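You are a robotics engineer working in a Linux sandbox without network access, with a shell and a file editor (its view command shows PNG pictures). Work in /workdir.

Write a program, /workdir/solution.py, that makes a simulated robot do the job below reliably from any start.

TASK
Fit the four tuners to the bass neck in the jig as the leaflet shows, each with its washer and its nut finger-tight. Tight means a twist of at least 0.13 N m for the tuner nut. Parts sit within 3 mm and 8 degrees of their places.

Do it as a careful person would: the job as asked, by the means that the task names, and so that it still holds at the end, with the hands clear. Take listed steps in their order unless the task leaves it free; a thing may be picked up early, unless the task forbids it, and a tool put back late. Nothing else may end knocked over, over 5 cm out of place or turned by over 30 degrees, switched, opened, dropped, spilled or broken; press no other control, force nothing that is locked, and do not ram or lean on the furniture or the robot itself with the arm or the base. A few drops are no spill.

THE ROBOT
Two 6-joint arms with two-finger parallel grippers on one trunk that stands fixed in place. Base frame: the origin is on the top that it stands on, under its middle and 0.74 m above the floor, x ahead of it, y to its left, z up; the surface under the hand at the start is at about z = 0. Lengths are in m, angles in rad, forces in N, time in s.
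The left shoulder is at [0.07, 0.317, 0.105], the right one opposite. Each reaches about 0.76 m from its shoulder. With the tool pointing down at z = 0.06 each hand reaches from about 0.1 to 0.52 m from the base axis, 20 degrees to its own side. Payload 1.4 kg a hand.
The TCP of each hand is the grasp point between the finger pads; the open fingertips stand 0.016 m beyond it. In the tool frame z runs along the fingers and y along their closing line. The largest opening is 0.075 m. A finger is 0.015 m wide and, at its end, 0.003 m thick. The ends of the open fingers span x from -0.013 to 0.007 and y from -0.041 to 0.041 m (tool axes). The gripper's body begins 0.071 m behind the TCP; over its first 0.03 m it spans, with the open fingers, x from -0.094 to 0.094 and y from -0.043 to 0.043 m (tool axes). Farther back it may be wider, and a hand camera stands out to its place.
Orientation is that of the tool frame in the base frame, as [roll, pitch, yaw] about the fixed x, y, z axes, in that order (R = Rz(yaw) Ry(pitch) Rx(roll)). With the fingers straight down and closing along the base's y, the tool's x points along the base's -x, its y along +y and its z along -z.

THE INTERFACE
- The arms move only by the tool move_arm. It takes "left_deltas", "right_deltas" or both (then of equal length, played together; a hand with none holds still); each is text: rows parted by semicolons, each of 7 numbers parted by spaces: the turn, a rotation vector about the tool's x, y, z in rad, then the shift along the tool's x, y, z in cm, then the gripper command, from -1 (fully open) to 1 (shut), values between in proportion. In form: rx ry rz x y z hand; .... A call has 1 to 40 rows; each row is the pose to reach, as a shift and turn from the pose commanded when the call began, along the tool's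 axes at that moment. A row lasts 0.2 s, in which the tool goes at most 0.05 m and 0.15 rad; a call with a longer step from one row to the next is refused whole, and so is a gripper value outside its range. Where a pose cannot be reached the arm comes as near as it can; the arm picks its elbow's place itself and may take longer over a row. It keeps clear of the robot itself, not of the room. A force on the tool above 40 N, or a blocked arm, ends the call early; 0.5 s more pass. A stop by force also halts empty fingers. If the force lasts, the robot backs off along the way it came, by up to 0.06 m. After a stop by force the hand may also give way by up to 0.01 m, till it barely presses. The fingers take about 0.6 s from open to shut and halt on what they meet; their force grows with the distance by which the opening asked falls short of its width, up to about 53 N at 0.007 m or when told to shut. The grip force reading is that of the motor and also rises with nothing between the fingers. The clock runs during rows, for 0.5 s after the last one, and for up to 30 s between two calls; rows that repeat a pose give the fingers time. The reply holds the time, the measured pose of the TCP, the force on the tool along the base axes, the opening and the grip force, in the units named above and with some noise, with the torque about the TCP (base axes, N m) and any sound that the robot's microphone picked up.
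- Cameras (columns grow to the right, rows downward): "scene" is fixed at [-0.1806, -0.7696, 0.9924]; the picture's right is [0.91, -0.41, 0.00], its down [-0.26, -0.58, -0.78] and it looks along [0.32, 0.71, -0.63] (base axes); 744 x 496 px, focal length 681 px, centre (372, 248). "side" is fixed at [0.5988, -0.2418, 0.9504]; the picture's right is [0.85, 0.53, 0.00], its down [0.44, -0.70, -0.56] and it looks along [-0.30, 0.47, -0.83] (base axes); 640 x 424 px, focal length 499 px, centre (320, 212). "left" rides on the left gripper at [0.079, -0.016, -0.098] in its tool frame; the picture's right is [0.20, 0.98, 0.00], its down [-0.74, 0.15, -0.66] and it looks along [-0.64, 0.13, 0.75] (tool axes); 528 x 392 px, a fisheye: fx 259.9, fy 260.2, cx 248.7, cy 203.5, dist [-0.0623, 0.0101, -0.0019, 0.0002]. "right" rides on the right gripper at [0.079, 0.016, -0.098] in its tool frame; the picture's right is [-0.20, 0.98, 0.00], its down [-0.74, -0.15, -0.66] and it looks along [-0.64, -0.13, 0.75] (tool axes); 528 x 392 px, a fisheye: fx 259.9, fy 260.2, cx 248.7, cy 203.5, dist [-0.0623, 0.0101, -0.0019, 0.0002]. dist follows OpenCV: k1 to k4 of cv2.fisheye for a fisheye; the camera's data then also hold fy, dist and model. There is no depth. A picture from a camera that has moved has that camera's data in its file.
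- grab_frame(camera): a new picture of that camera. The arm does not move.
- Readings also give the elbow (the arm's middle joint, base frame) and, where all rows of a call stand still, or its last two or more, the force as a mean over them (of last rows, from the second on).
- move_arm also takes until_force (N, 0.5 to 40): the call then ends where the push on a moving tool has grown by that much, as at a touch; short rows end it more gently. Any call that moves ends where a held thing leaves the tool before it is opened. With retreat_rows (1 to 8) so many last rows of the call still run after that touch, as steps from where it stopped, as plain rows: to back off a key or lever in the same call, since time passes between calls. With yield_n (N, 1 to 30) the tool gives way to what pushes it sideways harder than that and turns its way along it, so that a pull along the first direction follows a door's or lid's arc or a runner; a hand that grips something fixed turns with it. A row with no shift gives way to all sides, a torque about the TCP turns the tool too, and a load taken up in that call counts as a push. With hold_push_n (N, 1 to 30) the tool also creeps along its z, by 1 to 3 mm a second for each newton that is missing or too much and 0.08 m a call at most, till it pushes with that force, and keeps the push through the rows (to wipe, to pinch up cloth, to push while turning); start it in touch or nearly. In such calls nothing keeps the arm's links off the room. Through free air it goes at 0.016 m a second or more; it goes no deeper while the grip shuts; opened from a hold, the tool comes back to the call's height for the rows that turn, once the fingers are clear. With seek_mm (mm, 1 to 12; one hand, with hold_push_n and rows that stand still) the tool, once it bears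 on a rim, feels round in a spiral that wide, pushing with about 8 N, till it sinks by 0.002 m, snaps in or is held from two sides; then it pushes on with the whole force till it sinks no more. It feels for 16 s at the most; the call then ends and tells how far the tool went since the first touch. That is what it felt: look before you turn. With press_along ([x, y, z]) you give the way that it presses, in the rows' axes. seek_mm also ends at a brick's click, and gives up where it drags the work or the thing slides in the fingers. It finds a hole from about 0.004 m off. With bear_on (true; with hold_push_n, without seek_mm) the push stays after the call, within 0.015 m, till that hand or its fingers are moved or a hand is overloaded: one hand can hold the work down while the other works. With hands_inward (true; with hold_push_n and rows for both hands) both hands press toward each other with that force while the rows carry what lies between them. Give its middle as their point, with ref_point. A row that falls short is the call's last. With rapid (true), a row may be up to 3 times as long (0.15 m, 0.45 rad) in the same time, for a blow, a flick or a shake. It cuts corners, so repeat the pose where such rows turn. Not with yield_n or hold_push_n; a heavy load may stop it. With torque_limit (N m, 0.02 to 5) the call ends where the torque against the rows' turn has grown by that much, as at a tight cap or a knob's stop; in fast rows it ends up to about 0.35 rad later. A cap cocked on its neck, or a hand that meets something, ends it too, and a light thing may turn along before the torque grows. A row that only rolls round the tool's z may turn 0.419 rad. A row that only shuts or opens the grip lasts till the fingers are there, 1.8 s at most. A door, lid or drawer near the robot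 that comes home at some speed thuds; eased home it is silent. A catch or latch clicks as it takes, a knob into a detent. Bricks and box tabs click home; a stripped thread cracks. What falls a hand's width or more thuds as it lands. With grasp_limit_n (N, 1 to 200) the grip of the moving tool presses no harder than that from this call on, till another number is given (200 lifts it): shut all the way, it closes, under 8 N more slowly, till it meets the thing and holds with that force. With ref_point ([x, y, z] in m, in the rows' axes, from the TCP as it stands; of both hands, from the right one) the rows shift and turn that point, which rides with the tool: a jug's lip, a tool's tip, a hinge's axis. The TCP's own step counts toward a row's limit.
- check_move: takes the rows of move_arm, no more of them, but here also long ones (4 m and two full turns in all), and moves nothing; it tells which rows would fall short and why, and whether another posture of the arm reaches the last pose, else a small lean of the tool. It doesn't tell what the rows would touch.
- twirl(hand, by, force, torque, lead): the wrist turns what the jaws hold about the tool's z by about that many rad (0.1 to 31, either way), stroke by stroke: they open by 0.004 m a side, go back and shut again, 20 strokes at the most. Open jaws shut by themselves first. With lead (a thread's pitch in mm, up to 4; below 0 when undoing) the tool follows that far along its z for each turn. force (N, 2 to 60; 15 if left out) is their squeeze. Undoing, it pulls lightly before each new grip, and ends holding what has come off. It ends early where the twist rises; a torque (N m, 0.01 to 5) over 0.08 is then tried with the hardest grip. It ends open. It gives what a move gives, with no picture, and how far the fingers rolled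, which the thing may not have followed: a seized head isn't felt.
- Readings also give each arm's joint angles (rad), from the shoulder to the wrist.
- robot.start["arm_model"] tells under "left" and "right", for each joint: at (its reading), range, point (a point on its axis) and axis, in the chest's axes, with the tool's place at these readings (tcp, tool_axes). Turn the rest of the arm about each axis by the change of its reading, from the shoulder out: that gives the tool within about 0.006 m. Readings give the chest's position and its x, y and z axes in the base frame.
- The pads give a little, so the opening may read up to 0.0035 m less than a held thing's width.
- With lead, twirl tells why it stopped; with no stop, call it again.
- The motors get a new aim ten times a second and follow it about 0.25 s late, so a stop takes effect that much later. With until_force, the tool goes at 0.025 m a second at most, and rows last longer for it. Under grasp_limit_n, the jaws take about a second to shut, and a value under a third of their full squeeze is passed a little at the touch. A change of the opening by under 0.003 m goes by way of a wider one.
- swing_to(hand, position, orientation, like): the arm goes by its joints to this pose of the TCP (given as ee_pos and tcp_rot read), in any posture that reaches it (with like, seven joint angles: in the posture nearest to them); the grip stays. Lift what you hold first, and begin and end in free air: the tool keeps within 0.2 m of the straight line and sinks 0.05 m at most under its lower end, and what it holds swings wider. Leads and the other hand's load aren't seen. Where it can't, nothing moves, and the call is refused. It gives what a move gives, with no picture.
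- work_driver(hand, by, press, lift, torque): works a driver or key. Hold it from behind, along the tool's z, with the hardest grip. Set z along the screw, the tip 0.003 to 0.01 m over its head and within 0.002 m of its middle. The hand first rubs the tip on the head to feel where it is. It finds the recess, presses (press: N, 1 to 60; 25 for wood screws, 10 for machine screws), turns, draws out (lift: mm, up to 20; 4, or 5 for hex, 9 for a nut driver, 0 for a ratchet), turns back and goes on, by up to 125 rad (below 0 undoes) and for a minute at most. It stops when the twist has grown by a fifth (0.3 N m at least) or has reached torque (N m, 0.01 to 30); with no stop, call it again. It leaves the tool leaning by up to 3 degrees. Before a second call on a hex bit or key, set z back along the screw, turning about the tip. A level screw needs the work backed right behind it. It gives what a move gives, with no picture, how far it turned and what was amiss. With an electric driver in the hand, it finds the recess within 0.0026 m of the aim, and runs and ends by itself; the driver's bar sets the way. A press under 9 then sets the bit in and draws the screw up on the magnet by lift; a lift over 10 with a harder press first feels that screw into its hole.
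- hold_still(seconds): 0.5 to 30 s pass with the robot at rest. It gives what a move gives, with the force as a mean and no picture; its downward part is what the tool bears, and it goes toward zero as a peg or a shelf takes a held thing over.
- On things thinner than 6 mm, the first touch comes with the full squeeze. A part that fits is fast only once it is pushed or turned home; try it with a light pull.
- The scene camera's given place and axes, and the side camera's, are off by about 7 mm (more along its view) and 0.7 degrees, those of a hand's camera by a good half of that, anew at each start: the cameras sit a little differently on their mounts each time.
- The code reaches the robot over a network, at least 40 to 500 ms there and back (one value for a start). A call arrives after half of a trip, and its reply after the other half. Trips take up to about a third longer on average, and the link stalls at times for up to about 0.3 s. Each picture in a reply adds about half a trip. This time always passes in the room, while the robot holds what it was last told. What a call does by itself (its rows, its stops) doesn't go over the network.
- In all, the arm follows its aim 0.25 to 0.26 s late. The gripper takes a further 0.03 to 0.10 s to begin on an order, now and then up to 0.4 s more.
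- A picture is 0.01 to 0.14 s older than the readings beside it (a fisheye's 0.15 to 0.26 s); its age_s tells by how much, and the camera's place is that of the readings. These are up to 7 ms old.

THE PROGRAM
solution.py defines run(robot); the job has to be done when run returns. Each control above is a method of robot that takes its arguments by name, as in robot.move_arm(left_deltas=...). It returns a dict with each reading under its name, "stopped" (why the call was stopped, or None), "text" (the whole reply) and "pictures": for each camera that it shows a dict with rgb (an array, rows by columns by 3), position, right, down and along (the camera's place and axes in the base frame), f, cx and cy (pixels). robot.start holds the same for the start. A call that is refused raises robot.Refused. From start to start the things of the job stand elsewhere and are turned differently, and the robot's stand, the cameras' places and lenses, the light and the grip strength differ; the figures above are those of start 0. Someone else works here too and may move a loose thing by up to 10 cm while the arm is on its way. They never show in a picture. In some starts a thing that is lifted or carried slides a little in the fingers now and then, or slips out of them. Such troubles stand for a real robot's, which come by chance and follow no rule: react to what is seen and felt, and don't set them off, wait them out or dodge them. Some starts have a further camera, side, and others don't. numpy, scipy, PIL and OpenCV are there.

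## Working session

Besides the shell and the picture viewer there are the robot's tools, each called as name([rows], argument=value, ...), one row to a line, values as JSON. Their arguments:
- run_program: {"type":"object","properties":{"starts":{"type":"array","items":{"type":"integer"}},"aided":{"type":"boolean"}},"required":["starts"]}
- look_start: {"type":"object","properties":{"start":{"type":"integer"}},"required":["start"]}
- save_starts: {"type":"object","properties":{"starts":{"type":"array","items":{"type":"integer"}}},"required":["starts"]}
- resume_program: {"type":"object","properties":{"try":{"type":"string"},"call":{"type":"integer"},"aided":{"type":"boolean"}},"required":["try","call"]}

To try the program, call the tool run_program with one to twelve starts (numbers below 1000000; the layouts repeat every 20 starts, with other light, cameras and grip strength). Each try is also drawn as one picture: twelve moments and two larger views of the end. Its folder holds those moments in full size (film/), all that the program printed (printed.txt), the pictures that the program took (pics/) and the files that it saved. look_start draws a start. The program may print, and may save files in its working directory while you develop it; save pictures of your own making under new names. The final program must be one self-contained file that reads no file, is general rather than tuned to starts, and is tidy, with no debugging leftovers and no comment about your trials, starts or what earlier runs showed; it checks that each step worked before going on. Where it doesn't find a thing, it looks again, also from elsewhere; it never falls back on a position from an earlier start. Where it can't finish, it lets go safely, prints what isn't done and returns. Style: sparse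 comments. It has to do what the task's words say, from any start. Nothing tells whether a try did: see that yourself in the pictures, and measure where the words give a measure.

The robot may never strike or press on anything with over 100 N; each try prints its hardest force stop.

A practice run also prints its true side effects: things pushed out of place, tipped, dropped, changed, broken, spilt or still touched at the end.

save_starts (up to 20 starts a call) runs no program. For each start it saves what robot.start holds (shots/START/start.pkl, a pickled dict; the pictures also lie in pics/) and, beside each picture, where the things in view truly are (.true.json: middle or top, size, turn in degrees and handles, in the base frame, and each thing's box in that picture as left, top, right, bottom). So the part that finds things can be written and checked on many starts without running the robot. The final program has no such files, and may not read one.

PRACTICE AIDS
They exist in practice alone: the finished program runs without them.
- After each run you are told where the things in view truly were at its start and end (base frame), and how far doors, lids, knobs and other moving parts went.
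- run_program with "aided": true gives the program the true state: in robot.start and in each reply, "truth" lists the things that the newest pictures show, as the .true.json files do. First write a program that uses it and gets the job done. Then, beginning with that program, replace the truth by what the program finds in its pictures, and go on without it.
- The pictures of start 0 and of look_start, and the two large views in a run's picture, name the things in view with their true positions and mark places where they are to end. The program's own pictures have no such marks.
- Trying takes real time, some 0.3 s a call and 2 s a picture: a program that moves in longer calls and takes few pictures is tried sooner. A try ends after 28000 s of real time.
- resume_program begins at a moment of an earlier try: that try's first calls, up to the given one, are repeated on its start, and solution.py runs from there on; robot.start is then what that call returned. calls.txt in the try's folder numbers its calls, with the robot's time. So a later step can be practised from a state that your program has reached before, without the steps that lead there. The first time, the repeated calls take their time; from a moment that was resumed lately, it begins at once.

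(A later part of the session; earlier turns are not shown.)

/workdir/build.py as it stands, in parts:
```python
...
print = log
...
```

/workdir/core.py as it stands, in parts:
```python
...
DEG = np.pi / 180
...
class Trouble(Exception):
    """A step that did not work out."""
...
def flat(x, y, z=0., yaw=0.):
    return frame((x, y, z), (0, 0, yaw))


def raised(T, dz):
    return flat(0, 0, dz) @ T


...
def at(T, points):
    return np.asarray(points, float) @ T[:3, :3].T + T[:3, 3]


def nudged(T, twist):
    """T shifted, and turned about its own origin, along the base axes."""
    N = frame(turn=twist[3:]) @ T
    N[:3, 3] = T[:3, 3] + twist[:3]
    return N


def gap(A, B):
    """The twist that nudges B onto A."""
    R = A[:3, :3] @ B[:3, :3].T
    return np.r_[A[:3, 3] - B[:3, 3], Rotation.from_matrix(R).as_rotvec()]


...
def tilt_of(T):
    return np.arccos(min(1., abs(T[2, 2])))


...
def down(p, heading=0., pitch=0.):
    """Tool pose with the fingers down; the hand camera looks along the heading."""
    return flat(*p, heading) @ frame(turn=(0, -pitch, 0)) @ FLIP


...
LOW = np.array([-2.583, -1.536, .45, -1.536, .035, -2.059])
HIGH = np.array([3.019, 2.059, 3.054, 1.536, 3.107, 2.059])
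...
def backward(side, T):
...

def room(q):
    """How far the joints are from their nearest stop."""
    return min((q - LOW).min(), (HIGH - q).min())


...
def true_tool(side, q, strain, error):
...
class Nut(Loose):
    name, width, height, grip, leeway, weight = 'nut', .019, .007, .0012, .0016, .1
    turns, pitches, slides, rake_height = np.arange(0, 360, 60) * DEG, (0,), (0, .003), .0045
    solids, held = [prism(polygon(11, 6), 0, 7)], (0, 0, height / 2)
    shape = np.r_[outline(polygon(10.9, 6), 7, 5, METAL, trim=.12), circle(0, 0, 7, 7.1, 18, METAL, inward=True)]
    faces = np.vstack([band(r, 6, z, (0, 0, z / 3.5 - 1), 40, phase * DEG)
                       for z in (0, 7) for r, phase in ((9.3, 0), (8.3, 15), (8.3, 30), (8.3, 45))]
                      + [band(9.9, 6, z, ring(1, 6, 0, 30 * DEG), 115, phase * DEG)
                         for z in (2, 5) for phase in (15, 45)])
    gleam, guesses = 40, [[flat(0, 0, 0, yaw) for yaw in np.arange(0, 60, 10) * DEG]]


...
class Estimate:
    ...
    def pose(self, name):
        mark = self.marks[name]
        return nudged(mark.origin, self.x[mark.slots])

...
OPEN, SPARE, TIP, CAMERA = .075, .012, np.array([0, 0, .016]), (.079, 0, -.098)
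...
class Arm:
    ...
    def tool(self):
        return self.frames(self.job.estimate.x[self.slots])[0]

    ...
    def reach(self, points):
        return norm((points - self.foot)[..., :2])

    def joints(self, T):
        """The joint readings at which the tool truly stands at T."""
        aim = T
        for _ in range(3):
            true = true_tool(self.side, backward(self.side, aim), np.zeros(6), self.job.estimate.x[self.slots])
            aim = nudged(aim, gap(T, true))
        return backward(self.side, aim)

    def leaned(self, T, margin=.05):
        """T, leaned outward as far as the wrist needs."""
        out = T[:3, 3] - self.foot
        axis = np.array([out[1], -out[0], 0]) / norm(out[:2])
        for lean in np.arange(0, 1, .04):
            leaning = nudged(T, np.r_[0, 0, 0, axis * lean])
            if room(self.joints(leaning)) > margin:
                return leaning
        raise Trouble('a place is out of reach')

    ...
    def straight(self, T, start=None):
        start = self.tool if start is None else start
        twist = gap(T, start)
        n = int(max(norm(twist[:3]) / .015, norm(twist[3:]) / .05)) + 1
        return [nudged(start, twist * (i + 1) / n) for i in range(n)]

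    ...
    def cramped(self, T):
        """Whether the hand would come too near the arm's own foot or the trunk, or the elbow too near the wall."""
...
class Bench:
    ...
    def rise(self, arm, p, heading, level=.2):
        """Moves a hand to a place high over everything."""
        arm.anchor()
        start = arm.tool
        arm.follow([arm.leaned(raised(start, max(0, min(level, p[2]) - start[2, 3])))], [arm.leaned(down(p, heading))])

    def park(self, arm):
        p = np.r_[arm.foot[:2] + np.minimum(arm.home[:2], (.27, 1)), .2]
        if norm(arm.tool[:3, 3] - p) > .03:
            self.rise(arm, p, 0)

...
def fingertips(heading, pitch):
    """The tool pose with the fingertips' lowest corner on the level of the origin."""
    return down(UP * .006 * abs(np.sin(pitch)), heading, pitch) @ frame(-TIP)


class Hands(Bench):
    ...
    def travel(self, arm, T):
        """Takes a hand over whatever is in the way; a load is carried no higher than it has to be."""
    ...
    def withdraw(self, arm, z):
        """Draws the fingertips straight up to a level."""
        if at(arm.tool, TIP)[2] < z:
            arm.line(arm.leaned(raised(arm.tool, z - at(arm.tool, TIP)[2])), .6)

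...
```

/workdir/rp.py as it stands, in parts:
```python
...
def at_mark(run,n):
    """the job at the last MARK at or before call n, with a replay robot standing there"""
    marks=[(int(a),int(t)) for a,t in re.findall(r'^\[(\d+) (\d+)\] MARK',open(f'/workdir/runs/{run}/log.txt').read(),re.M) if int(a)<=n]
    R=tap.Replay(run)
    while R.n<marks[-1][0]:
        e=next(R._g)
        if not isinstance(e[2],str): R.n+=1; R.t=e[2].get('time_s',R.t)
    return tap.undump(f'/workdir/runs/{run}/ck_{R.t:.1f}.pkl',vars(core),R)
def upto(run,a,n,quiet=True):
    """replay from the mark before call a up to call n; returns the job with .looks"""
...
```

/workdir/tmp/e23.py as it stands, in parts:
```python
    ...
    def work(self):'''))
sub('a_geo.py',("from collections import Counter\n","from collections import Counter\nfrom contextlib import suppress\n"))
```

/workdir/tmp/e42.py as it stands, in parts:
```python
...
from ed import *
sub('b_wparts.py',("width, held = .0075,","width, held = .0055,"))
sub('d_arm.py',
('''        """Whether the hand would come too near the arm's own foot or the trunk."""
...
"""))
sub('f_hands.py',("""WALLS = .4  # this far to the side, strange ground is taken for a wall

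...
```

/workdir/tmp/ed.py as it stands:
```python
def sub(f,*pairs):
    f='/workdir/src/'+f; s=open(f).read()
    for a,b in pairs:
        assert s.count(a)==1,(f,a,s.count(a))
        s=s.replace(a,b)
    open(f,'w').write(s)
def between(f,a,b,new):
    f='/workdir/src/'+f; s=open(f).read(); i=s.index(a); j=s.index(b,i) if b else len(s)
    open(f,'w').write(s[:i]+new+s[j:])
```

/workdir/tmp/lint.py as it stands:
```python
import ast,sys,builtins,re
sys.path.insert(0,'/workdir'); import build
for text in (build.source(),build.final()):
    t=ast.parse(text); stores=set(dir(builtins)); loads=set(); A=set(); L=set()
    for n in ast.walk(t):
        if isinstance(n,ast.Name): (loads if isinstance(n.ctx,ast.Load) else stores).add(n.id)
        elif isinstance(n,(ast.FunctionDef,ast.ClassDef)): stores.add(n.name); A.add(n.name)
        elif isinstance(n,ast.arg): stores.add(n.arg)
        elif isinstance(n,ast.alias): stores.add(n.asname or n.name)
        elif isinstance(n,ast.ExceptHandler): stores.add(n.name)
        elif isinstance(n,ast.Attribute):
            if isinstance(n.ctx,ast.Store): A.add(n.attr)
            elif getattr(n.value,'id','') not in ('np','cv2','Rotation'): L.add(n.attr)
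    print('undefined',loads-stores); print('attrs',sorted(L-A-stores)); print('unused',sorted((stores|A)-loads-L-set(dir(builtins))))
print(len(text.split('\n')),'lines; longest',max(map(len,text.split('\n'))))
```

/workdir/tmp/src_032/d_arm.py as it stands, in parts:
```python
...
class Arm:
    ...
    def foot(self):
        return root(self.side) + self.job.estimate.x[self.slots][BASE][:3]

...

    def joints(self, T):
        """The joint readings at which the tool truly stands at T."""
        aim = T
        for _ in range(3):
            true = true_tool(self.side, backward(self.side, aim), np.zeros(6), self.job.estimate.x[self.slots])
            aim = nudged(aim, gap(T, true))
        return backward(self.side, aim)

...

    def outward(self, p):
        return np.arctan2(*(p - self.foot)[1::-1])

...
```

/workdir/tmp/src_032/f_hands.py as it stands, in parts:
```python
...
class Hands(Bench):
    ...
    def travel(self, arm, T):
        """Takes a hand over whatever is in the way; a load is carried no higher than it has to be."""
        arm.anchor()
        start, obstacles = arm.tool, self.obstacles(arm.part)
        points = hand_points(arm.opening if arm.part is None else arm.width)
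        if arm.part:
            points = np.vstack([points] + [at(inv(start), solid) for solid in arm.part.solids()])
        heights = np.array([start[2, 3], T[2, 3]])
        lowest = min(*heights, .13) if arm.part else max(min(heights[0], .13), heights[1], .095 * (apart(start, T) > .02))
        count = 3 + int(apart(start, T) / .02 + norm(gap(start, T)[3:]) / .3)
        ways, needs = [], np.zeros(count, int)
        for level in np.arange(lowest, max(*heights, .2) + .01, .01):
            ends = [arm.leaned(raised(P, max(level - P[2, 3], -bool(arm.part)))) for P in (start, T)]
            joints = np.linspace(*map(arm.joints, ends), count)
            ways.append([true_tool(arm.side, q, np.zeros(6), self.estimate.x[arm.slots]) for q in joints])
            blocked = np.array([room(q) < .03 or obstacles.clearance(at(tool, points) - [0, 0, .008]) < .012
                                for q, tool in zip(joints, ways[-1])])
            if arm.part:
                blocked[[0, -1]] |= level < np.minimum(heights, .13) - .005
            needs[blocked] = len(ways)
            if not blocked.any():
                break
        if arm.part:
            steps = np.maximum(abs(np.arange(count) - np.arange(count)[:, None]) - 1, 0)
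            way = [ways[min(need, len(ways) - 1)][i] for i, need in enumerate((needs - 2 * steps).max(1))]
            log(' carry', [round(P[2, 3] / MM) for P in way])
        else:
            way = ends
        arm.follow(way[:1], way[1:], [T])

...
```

```bash
cd /workdir; export OMP_NUM_THREADS=1 OPENBLAS_NUM_THREADS=1; grep -v "out of reach" runs/032_start73/log.txt | tail -16 | cut -c1-170; grep "shift Nut\|rake\|parts" runs/032_start73/log.txt | cut -c1-220; echo; grep -v "look\|settle\|carry" runs/032_start86/log.txt | grep -A400 "^\[2[0-9][0-9] " | grep "rake\|Trouble\|shift\|parts\|grip nut\|down \[" | head -60 | cut -c1-200; cat > tmp/h6.py <<'E'
import sys; sys.path.insert(0,'/workdir')
from rp import *
b=upto('032_start73',456,457)
np.set_printoptions(precision=3)
for arm in b.arms:
    print(arm.name,arm.tool[:3,3],at(arm.tool,TIP),tilt_of(arm.tool)/DEG,arm.q,room(arm.q),arm.reach(arm.tool[:3,3]),arm.opening)
    T=raised(arm.tool,max(.09-at(arm.tool,TIP)[2],0))
    L=arm.leaned(T); print(tilt_of(L)/DEG,[round(room(arm.joints(P)),3) for P in arm.straight(L)],[arm.joints(P) for P in arm.straight(L)])
E
python tmp/h6.py
```

```text
[438 1124]  turn 5.02 [0.  2.5 5.5] [2.3 1.2 0.2] 0.05 17.9
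[442 1142]  turn 5.69 [0.2 2.7 5.4] [3.7 0.  0.8] 0.05 17.8
[446 1158] [] [-0.6  0.2 -0.2]
[446 1158]  turn 6.02 [-0.6  1.5  5.7] [-0.6  0.2 -0.2] -0.07 17.8
[447 1159]  turn 6.04 [-0.2  1.1  5.6] [0.5 1.4 1.3] 0.15 17.8
[448 1161]  turn 6.05 [-0.4  0.9  5.7] [-0.1  1.7  0.7] 0.15 17.8
[449 1162]  turn 6.06 [-0.3  1.   5.6] [ 0.3  0.9 -0.6] 0.21 17.8
[450 1164]  turn 6.07 [-0.4  1.2  5.7] [1.9 1.2 1.9] 0.23 17.8
[451 1165]  turn 6.08 [-0.5  1.1  5.7] [0.7 1.1 1.8] 0.27 17.8
[454 1169] MARK tighten_nut
[454 1169] fetch nut right 1.42 [362.8 126.   -0. ] 0
[457 1174] look right {'board', 'neck'}  [ 0.9 -0.2  0.4  0.1 -0.1 -0.1]
[457 1174]  confirm nut 1.0 [-0.3 -0.2  0.  -0.  -0.  -2.3]
[457 1174] Trouble: a nut lies otherwise than it seemed to.
[458 1180] Not done: 2 nuts to tighten.
[458 1180] END
[33 68] parts W[348 -44  16] W[349  -4  16] W[351  37  16] W[352  77  16] T[351 306  27] T[346 214  27] T[332 360  27] T[525 336  27] L[290 144   8] N[191 231   3] N[276  36  13] N[247 113  13]
[33 68] rake LeaningNut left 16.33 [290.3 143.9   8.2] [18.8 -6.8  0. ] [11, 11, 11, 11, 11, 11, 11, 3, 3, 3]
[38 85]  raked [-11.5   2.4   6.9] [-4.5  0.7  5.5]
[47 103] parts W[348 -44  16] W[349  -4  16] W[351  37  16] W[352  77  16] T[351 306  27] T[346 214  27] T[332 360  27] T[525 336  27] N[191 231   3] N[276  36  13] N[247 113  13] N[363 126   3]
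[171 394] shift Nut right 0.02 [276.2  35.7  10. ] 0
[183 420] shift Nut right 0.28 [246.7 113.2  10. ] 5

[208 511]  down [0.8 0.5 2.4] [ 0.6 -0.7  0.5]
[223 544] shift Nut right 0.08 [241.7 -80.3  10. ] 0
[226 553]  down [0.1 0.4 0.3] [0.7 1.4 0.4]
[227 554]  grip nut 18.0 [ 0.8 -0.2  0.4] [-0.  -0.3  2.2]
[234 564] rake Nut right 6.18 [285.1 -74.8   3.5] [11.4  8.1  0. ] [4, 4, 4, 4, 4, 4]
[240 586]  raked [0.4 1.3 0.8] [-0.5  0.6  1. ]
[250 609] parts W[ 338 -104   16] W[337 -64  16] W[336 -24  16] W[334  16  16] N[170 -10   4] N[242 132  14] N[189 -62   3] N[286 -74   3]
[250 609] rake Nut right 6.15 [286.4 -73.9   3.5] [ 9.5 10.3  0. ] [4, 4, 4, 4, 4, 4]
[256 630]  raked [-0.1 -0.4  1.3] [-0.4 -1.1  0.3]
[266 654] parts W[ 338 -104   16] W[337 -64  16] W[336 -24  16] W[334  16  16] N[170 -10   4] N[242 132  14] N[189 -62   3] N[287 -73   3]
[266 654] shift Nut left 4.78 [287.3 -73.3  -0. ] 40
[270 672]  down [-1.5  0.6  0.2] [ 0.8 -1.1  1.8]
[272 677]  grip nut 0.0 [ 3.4 -1.6  1.6] [ 0.6 -0.2  0.5]
[272 677] Trouble: the fingers missed a nut.
[283 710] parts W[ 338 -104   16] W[337 -64  16] W[336 -24  16] W[334  16  16] N[170 -10   4] N[242 132  14] N[189 -62   3] N[283 -79   3]
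[283 710] rake Nut right 10.05 [282.7 -79.4   3.5] [14.7 13.6  0. ] [4, 4, 4, 4, 4, 4, 4, 4]
[289 731]  raked [-4.3 -2.6  3. ] [0.  0.7 1.1]
[299 756] parts W[ 338 -104   16] W[337 -64  16] W[336 -24  16] W[334  16  16] N[170 -10   4] N[242 132  14] N[189 -62   3] N[294 -70   3]
[299 756] shift Nut right 1.27 [293.8 -69.8  -0. ] 5
[302 767]  down [-0.5  0.1  1.6] [1.1 0.2 0.9]
[304 772]  grip nut 19.8 [-0.3 -0.5  1.3] [-0.8 -0.5 -0.4]
[311 783] shift Nut left 0.55 [242.3 132.4  10. ] 0
[315 796] Trouble: a nut is no longer where it was.
[330 828] parts W[ 338 -104   16] W[337 -64  16] W[336 -24  16] W[334  16  16] N[170 -10   4] N[189 -62   3] N[140 -90   4] U[218 132   9]
[330 828] rake UprightNut left 18.72 [217.9 131.9   9. ] [-18.    0.8   0. ] [12, 12, 12, 12, 12, 12, 12, 12, 12, 12]
[335 843]  raked [0.  0.9 0.2] [ 0.7 -1.7  0.1]
[344 861] parts W[ 338 -104   16] W[337 -64  16] W[336 -24  16] W[334  16  16] N[170 -10   4] N[189 -62   3] N[140 -90   4] N[207 133   3]
[344 861] shift Nut right 0.76 [206.6 132.7  -0. ] 10
[348 876]  down [-2.3  1.2  1.2] [-0.3  1.2  0.9]
[350 881]  grip nut 17.8 [-0.2  0.4  0. ] [ 0.2 -0.   0.1]
[420 1024]  down [-0.1  0.5  0.7] [0.1 0.3 1.4]
[431 1052]  down [-0.7  1.   4.8 -0.  -0.   0.1] [-0.8 -0.4 -0.2]
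[438 1064]  down [-0.   0.8  1.2] [-1.1 -0.1  0.6]
[450 1095]  down [0.2 0.5 4.5 0.1 0.2 0.1] [ 1.4 -0.2  0.3]
[457 1108]  down [-0.1  0.8  2.6] [-0.1 -0.2  1.6]
[468 1135]  down [0.  0.8 6.3 0.  0.  0. ] [-0.1 -0.6 -0.4]
[475 1147]  down [-1.1  2.1  4.4] [ 1.4 -0.2  1.1]
[485 1171]  down [-0.4  1.4  5.2  0.  -0.1  0.2] [ 1.   0.  -1.2]
[492 1183]  down [0.2 0.2 0. ] [-0.2  0.2  1.6]
[493 1184]  grip nut 18.1 [0.9 0.4 0.1] [0.2 0.4 3. ]
[502 1209]  down [-1.   0.3  4.3 -0.   0.4  0. ] [0.4 0.8 0.2]
[551 1407]  down [-0.6  0.1 -0.3] [0.3 0.8 2.1]
[552 1408]  grip nut 18.0 [ 0.1 -0.2 -0.3] [-0.1 -0.2  1.2]
[562 1435]  down [-0.1  0.9  4.  -0.1  0.1  0. ] [-0.6 -0.7 -0.5]
[611 1627]  down [-0.7  1.2  1.1] [-0.9 -0.6  1.3]
[613 1632]  grip nut 18.0 [0.6 0.5 0.4] [0.1 0.5 0.2]
[621 1651]  down [ 0.2 -0.4  3.4 -0.3  0.4  0.3] [0.9 0.7 1. ]
[672 1866]  down [-1.6  2.7  4.7] [-0.4 -0.6  0.7]
[674 1871]  grip nut 17.9 [0.2 1.  1.1] [-0.3  0.3  0.1]
[682 1891]  down [-0.7  0.5  5.1 -0.1  0.3 -0.1] [0.1 0.7 0.2]
right [0.363 0.125 0.044] [0.363 0.126 0.028] 0.4757349218992937 [0.912 1.014 0.625 1.45  1.6   2.013] 0.04595029378168469 0.5159986969172833 0.031Traceback (most recent call last):
  File "/workdir/tmp/h6.py", line 8, in <module>
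    L=arm.leaned(T); print(tilt_of(L)/DEG,[round(room(arm.joints(P)),3) for P in arm.straight(L)],[arm.joints(P) for P in arm.straight(L)])
  File "/workdir/core.py", line 852, in leaned
    raise Trouble('a place is out of reach')
core.Trouble: a place is out of reach
```

```bash
cd /workdir; export OMP_NUM_THREADS=1 OPENBLAS_NUM_THREADS=1; cat > tmp/e43.py <<'E'
import sys; sys.path.insert(0,'/workdir/tmp')
from ed import *
sub('a_geo.py',('''def room(q):
    """How far the joints are from their nearest stop."""
    return min((q - LOW).min(), (HIGH - q).min())''','''def room(q, joints=slice(6)):
    """How far the joints are from their nearest stop."""
    return np.minimum(q - LOW, HIGH - q)[joints].min()'''))
sub('d_arm.py',("if room(self.joints(leaning)) > margin:","if room(self.joints(leaning), slice(1, 4)) > margin:"))
sub('b_wparts.py',("(0,), (0, .003), .0045","(0,), (0, .003), .0025"))
E
python tmp/e43.py; python build.py; cat > tmp/fz.py <<'E'
import sys; sys.path.insert(0,'/workdir')
from rp import *
import core,collections,traceback
core.log=core.print=lambda *a,**k:None
rng=np.random.default_rng(int(sys.argv[2])); np.set_printoptions(precision=2)
b=at_mark(sys.argv[1],100); b.call=lambda *a,**k:None
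def play(self,path,**o):
    for q in path:
        if room(q)<-.04: self.over=min(self.over,room(q))
    self.aim=path[-1]; self.q=np.clip(path[-1]+self.droop,LOW,HIGH)
Arm.play=play
C=collections.Counter()
n=0
while n<500:
    arm=b.arms[rng.integers(2)]
    p=np.array([rng.uniform(.1,.55),rng.uniform(-.33,.45),rng.uniform(0,.08)])
    T=flat(*p)@fingertips(rng.uniform(-np.pi,np.pi),rng.choice([0,0,rng.uniform(-.8,.8)]))
    q=arm.joints(T)
    if not -.005<room(q)<rng.choice([.06,.06,1]) or arm.cramped(T): continue
    n+=1
    for what in ('withdraw','park','travel','rise'):
        arm.q=q.copy(); arm.aim=q.copy(); arm.adrift=False; arm.over=0
        try:
            b.withdraw(arm,.09)
            if what=='park': b.park(arm)
            if what=='travel': b.travel(arm,down(at(b.jig,(0,.15 if arm is b.left else 0,.08))))
            if what=='rise': b.rise(arm,at(b.jig,(0,.15 if arm is b.left else 0,.16)),0)
            C[what,'ok' if arm.over==0 else 'over']+=1
            if arm.over<-.06 and C[what,'over']<4: print(what,'over',arm.over,q)
        except Trouble as t:
            C[what,'bad']+=1
            if what=='withdraw' or C[what,'bad']<4: print(what,arm.name,p,q,round(tilt_of(T)/DEG),traceback.extract_tb(sys.exc_info()[2])[-1].name)
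            if what=='withdraw': break
print(C)
E
python tmp/fz.py 032_start73 1 | tail -40
```

```text
park left [0.12 0.35 0.08] [-0.76 -0.11  2.23  1.49  1.58  0.06] 26 leaned
park right [ 0.12 -0.24  0.08] [ 0.51 -0.01  2.24  1.5   1.48  0.21] 36 leaned
rise right [ 0.12 -0.24  0.08] [ 0.51 -0.01  2.24  1.5   1.48  0.21] 36 leaned
park right [ 0.12 -0.31  0.08] [ 0.09  0.04  2.3   1.53  1.64 -0.  ] 43 leaned
rise right [ 0.12 -0.31  0.08] [ 0.09  0.04  2.3   1.53  1.64 -0.  ] 43 leaned
travel right [0.33 0.25 0.02] [0.9  1.16 0.72 0.89 0.86 2.06] 46 follow
rise left [0.17 0.38 0.03] [ 0.11  0.14  2.39  1.2   1.98 -0.5 ] 41 leaned
travel right [ 0.11 -0.14  0.06] [ 1.19 -0.31  2.24  1.36  1.25 -2.05] 22 follow
Counter({('withdraw', 'ok'): 500, ('travel', 'ok'): 498, ('rise', 'ok'): 494, ('park', 'ok'): 489, ('park', 'bad'): 11, ('rise', 'bad'): 6, ('travel', 'bad'): 2})
```

```bash
cd /workdir; export OMP_NUM_THREADS=1 OPENBLAS_NUM_THREADS=1; cat > tmp/e44.py <<'E'
import sys; sys.path.insert(0,'/workdir/tmp')
from ed import *
between('d_arm.py',"    def joints(self, T):","    def outward(",'''    def pose(self, q):
        """Where the tool truly rests at these joint readings."""
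        return true_tool(self.side, q, np.zeros(6), self.job.estimate.x[self.slots])

    def joints(self, T):
        aim = T
        for _ in range(3):
            aim = nudged(aim, gap(T, self.pose(backward(self.side, aim))))
        return backward(self.side, aim)

    def leaned(self, T, margin=.05):
        """The pose nearest to T that the wrist allows: leaned outward, and moved off the arm's foot."""
        reach = self.reach(T[:3, 3])
        x, y = (T[:3, 3] - self.foot)[:2] / reach
        off = 2 * max(.16 - reach, 0)
        for lean in np.arange(0, 1, .04):
            q = self.joints(nudged(T, lean * np.array([off * x, off * y, 0, y, -x, 0])))
            if room(q, slice(1, 4)) > margin:
                return self.pose(np.clip(q, LOW, HIGH))
        raise Trouble('a place is out of reach')

''')
sub('f_hands.py',("ways.append([true_tool(arm.side, q, np.zeros(6), self.estimate.x[arm.slots]) for q in joints])","ways.append([arm.pose(q) for q in joints])"))
E
python tmp/e44.py; python build.py; (python tmp/fz.py 032_start73 1 > tmp/fz1.txt &); python tmp/fz.py 032_start80 2 | tail -20; sleep 3; cat tmp/fz1.txt; cat > tmp/h7.py <<'E'
import sys; sys.path.insert(0,'/workdir')
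from rp import *
b=at_mark('032_start73',100); rng=np.random.default_rng(0); e=[]
for _ in range(300):
    arm=b.arms[rng.integers(2)]; T=down((rng.uniform(.2,.4),rng.uniform(-.1,.1),.06),rng.uniform(-1,1))
    if room(arm.joints(T))>.06: e.append(abs(gap(arm.leaned(T),T)).max())
print(max(e))
E
python tmp/h7.py
```

```text
rise right [ 0.55 -0.16  0.05] [ 0.28  0.91  0.7   1.34  1.42 -0.95] 12 follow
Counter({('withdraw', 'ok'): 500, ('park', 'ok'): 500, ('travel', 'ok'): 500, ('rise', 'ok'): 499, ('rise', 'bad'): 1})
park left [0.17 0.38 0.03] [ 0.11  0.14  2.39  1.2   1.98 -0.5 ] 41 leaned
park left [0.17 0.19 0.05] [0.17 0.23 2.19 1.36 1.18 0.53] 41 leaned
park left [0.21 0.23 0.05] [-0.31 -0.22  2.43  1.18  1.15  1.09] 27 leaned
Counter({('withdraw', 'ok'): 500, ('travel', 'ok'): 500, ('rise', 'ok'): 500, ('park', 'ok'): 497, ('park', 'bad'): 3})
9.52737499123965e-06
```

```bash
cd /workdir; export OMP_NUM_THREADS=1 OPENBLAS_NUM_THREADS=1; cat > tmp/e45.py <<'E'
import sys; sys.path.insert(0,'/workdir/tmp')
from ed import *
sub('d_arm.py',("""        off = 2 * max(.16 - reach, 0)
        for lean in np.arange(0, 1, .04):
            q = self.joints(nudged(T, lean * np.array([off * x, off * y, 0, y, -x, 0])))
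""","""        for lean in np.arange(0, 1, .04):
            off = .3 * max(lean - .4, 0) * (reach < .22)
            q = self.joints(nudged(T, np.array([off * x, off * y, 0, lean * y, -lean * x, 0])))
"""))
E
python tmp/e45.py; python build.py; (python tmp/fz.py 032_start73 1 > tmp/fz1.txt &); python tmp/fz.py 032_start90 3 | tail -20; sleep 3; cat tmp/fz1.txt; for d in runs/032_*; do echo "$d: turns $(grep -B3 'MARK tighten' $d/log.txt | grep ' turn' | awk '{print $4"/"$(NF-1)}' | tr '\n' ' ')"; done; grep -h "neck at\|hold 0\.[0-4]\|confirm.* 0\.[0-5]" runs/032_*/log.txt | cut -c1-100 | head -50
```

```text
Counter({('withdraw', 'ok'): 500, ('park', 'ok'): 500, ('travel', 'ok'): 500, ('rise', 'ok'): 500})
runs/032_start73: turns 6.01/0.24 6.02/0.23 6.03/0.28 6.06/0.21 6.07/0.23 6.08/0.27 
runs/032_start74: turns 6.06/0.24 6.08/0.24 6.09/0.27 6.08/0.21 6.09/0.26 6.11/0.31 6.07/0.22 6.08/0.24 6.09/0.32 6.06/0.27 6.07/0.27 6.08/0.31 
runs/032_start75: turns 6.07/0.27 6.08/0.25 6.09/0.29 6.05/0.18 6.06/0.25 6.07/0.27 6.05/0.17 6.06/0.2 6.07/0.27 6.07/0.24 6.08/0.26 6.09/0.32 
runs/032_start76: turns 6.06/0.21 6.07/0.23 6.08/0.29 6.05/0.17 6.06/0.2 6.07/0.27 6.07/0.25 6.08/0.25 6.09/0.32 6.06/0.21 6.07/0.23 6.08/0.3 
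runs/032_start77: turns 6.04/0.11 6.05/0.25 6.06/0.28 6.06/0.2 6.07/0.25 6.08/0.33 6.05/0.26 6.07/0.23 6.08/0.27 6.06/0.24 6.07/0.21 6.08/0.3 
runs/032_start80: turns 6.06/0.23 6.07/0.26 6.09/0.31 6.03/0.13 6.04/0.2 6.06/0.29 6.07/0.23 6.08/0.26 6.1/0.32 6.06/0.26 6.07/0.21 6.08/0.3 
runs/032_start81: turns 6.06/0.2 6.07/0.25 6.08/0.29 6.07/0.22 6.08/0.23 6.1/0.28 6.06/0.2 6.07/0.22 6.08/0.31 6.11/0.17 6.12/0.22 6.14/0.27 
runs/032_start85: turns 6.06/0.22 6.07/0.22 6.08/0.29 6.05/0.22 6.06/0.21 6.08/0.28 6.06/0.18 6.07/0.25 6.08/0.28 6.06/0.2 6.07/0.2 6.08/0.28 
runs/032_start86: turns 6.06/0.2 6.07/0.2 6.08/0.28 6.05/0.22 6.06/0.23 6.07/0.28 6.06/0.23 6.07/0.21 6.09/0.33 6.07/0.24 6.08/0.26 6.09/0.36 
runs/032_start87: turns 6.06/0.21 6.07/0.22 6.08/0.31 6.06/0.21 6.07/0.25 6.08/0.31 6.06/0.22 6.08/0.23 6.09/0.3 6.04/0.15 6.05/0.23 6.06/0.26 
runs/032_start90: turns 6.07/0.2 6.08/0.23 6.1/0.32 6.06/0.2 6.07/0.23 6.08/0.26 6.08/0.26 6.09/0.26 6.1/0.31 6.05/0.24 6.06/0.23 6.07/0.26 
runs/032_start99: turns 6.06/0.21 6.08/0.26 6.09/0.28 6.07/0.25 6.09/0.24 6.1/0.34 6.05/0.2 6.07/0.22 6.08/0.28 6.08/0.2 6.09/0.22 6.1/0.29 
[49 113]  confirm tuner 0.88 [-0.1  0.5 -0.  -0.   0.  -0.6]
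[110 253]  confirm tuner 0.81 [ 1.6  0.1 -0.  -0.   0.   1.2]
[122 279]  confirm tuner 0.87 [-0.1  0.8 -0.  -0.   0.   0.5]
[142 330]  confirm tuner 0.89 [ 0.2  0.3 -0.  -0.  -0.   1. ]
[173 402]  confirm nut 0.71 [ 0.1 -0.1  0.   0.   0.   1.7]
[177 407]  hold 0.36 [ 0.6 -0.   0.  -0.1 -0.9  0.1] 20.8
[185 428]  confirm nut 0.99 [ 0.4 -0.1  0.   0.  -0.  -1.8]
[253 562]  neck at [ 0.1 -1.1  0.7 -0.  -0.   0. ]
[276 615]  confirm washer 0.95 [ 0.1 -0.2 -0.  -0.   0.  -0. ]
[294 655]  confirm washer 0.95 [ 0.2 -0.3 -0.   0.  -0.  -0. ]
[339 756]  hold 0.46 [-0.1 -0.2  1.6  0.3 -1.7 -0.1] 20.2
[341 761]  hold 0.38 [-0.4  0.3 -0.  -0.2  0.5 -0.6] 20.2
[404 979]  hold 0.43 [-0.7  0.2  2.   0.  -0.1  0. ] 18.0
[54 116]  confirm tuner 0.77 [-0.8  0.1 -0.  -0.   0.   0.1]
[71 154]  confirm tuner 0.59 [-0.4  0.5 -0.   0.   0.  -0.6]
[76 163]  hold 0.43 [-0.7 -1.1  5.1 -0.4 -0.   1.3] 12.8
[90 200]  confirm tuner 0.92 [-0.1  0.4 -0.  -0.   0.   0.1]
[102 225]  confirm tuner 0.86 [-3.   0.1  0.   0.   0.  -0.7]
[120 270]  confirm tuner 0.94 [ 0.3  0.4 -0.  -0.  -0.  -0.4]
[132 296]  confirm tuner 0.75 [-1.1 -0.1  0.  -0.  -0.   0.3]
[149 336]  confirm nut 0.92 [-0.4  0.2  0.  -0.  -0.   0.3]
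[161 362]  confirm nut 0.9 [-0.4  0.1  0.   0.  -0.   0.6]
[179 399]  confirm tuner 0.93 [-0.5  0.5  0.   0.  -0.  -5.5]
[268 576]  neck at [ 0.3 -1.   1.1 -0.1 -0.1  0.1]
[271 584]  confirm washer 0.95 [-0.3  0.4 -0.  -0.   0.  -0. ]
[287 615]  confirm washer 0.94 [-0.2  0.1 -0.   0.   0.  -0. ]
[324 697]  confirm washer 0.96 [ 0.1  0.5  0.  -0.   0.   0. ]
[347 744]  hold 0.43 [ 0.1  0.3 -0.   0.4 -0.7  0.9] 18.0
[349 750]  hold 0.29 [ 0.4  1.4  0.1  0.6  0.4 -0.2] 18.0
[408 973]  hold 0.46 [-1.2 -0.1  1.5  0.4  0.4 -0.2] 18.0
[410 977]  hold 0.43 [ 0.  -0.  -0.  -0.3  0.1  0.4] 18.0
[472 1206]  hold 0.37 [ 0.2 -0.4 -0.1 -0.1 -1.2 -0.1] 17.9
[540 1457]  confirm nut 0.71 [ 0.1 -0.1  0.   0.   0.  -1.2]
[546 1469]  hold 0.44 [-1.2 -0.4  1.7 -0.1  0.6  0.8] 17.9
[548 1474]  hold 0.3 [-0.   0.7  0.  -0.1  0.4 -0.3] 17.9
[35 77]  confirm tuner 0.86 [ 0.5 -0.9  0.   0.  -0.   1.5]
[66 151]  confirm tuner 0.76 [ 0.7  0.1  0.  -0.  -0.   0.5]
[78 175]  confirm tuner 0.73 [-0.5  0.8 -0.  -0.  -0.   0.1]
[127 287]  confirm tuner 0.83 [ 0.9  0.3 -0.  -0.   0.   0.2]
[156 347]  confirm nut 0.8 [-0.2  0.4  0.  -0.  -0.   2.9]
[169 377]  confirm nut 0.96 [ 0.1 -0.5  0.   0.  -0.  -0.5]
[183 408]  confirm nut 0.88 [ 0.2  0.6  0.  -0.  -0.  -1.6]
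[187 413]  hold 0.21 [-0.8  0.6 -0.1  0.3  0.4 -0. ] 18.5
[254 546]  neck at [ 0.5 -1.4  0.9  0.   0.1 -0. ]
[274 588]  confirm washer 0.94 [-0.3  0.1 -0.   0.   0.  -0. ]
[308 662]  confirm washer 0.98 [ 0.2 -0.3  0.  -0.   0.   0. ]
[326 700]  confirm nut 0.86 [ 0.7  0.2  0.  -0.  -0.  -0. ]
[334 714]  hold 0.46 [-0.7 -0.1  2.2 -0.1  0.6 -0.2] 18.1
[387 918]  confirm nut 0.89 [ 0.2 -0.3  0.  -0.  -0.   0.3]
[394 930]  hold 0.44 [ 0.2  0.1  0.1 -0.1  0.4 -0.1] 18.1
```

```bash
cd /workdir; export OMP_NUM_THREADS=1 OPENBLAS_NUM_THREADS=1; cat tmp/fz1.txt; python build.py final; python tmp/lint.py | tail -4; head -30 solution.py; grep -n "#" solution.py | grep -v "# -----" | cut -c1-160; grep -n "log(\|mark(\|open(\|pickle\|truth\|print(" solution.py; python -c "import ast;ast.parse(open('solution.py').read())"; cp solution.py tmp/solution_033.py; cp -r src tmp/src_033
```

```text
Counter({('withdraw', 'ok'): 500, ('park', 'ok'): 500, ('travel', 'ok'): 500, ('rise', 'ok'): 500})
undefined set()
attrs ['Refused', 'add', 'append', 'argmax', 'as_euler', 'as_matrix', 'as_rotvec', 'astype', 'default_rng', 'get', 'grab_frame', 'items', 'join', 'multivariate_normal', 'pop', 'ravel', 'remove', 'reshape', 'solve', 'sort', 'tolist', 'transpose', 'values']
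unused ['_', 'brown', 'rose', 'run']
2074 lines; longest 129
"""Fits the four tuners to the bass neck in the jig, each with its washer and nut."""
import copy
from collections import Counter
from contextlib import suppress
from itertools import product

import cv2
import numpy as np
from scipy.spatial.transform import Rotation

MM = 1e-3
DEG = np.pi / 180
UP = np.array([0, 0, 1.])


class Trouble(Exception):
    """A step that did not work out."""


# ---------------------------------------------------------------- geometry

def frame(p=(0, 0, 0), turn=(0, 0, 0)):
    T = np.eye(4)
    T[:3, :3] = cv2.Rodrigues(np.array(turn, float))[0]
    T[:3, 3] = p
    return T


def flat(x, y, z=0., yaw=0.):
    return frame((x, y, z), (0, 0, yaw))
138:# What the readings leave out: camera mount, arm base, joint zeros, sag, backlash, link lengths, drift.
165:FINE = .5  # the weight of repeating edges, which count only once the fit is close
326:# One row an edge point: place, tangent, outward way, kind, the facings that show it, weight.
364:# The jig and the neck share their origin: the middle between the four posts, y toward the heel.
405:# Colour patches by which the large things are first found: layer, corners, weight.
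445:# A part's origin is the middle of its underside; a tuner's is under its post, with x along the key.
712:            shapes, rates[:, 6:] = {'fingers': finger_shape(arm.width)}, 0  # they tell only of the camera's mount
773:WALLS = .4  # this far to the side, strange ground is taken for a wall
1572:NUT_TURNS, NUT_TWIST = 6, .22  # from the top of the thread to the washer; N m beyond the wrist's friction
189:        log = np.log(rgb + 4)
191:        log -= np.median(log[green], 0) if green.sum() > 500 else np.log([105, 130, 100])
682:        self.marks = {name: Landmark(slice(60 + 6 * i, 66 + 6 * i)) for i, name in enumerate(('jig', 'neck', 'board'))}
966:def footprint(solid):
971:    return cv2.pointPolygonTest(footprint(solid), (float(p[0]), float(p[1])), True) > -margin
1209:            hull = cv2.approxPolyDP(footprint(solid), 3e-4, True)[:15, 0]
2059:                print(f'Trouble: {trouble}.')
2066:                print(f'Trouble: {trouble}.')
2067:        print(f'Not done: {self.undone()}.' if self.undone() else 'All four tuners are fitted.')
```

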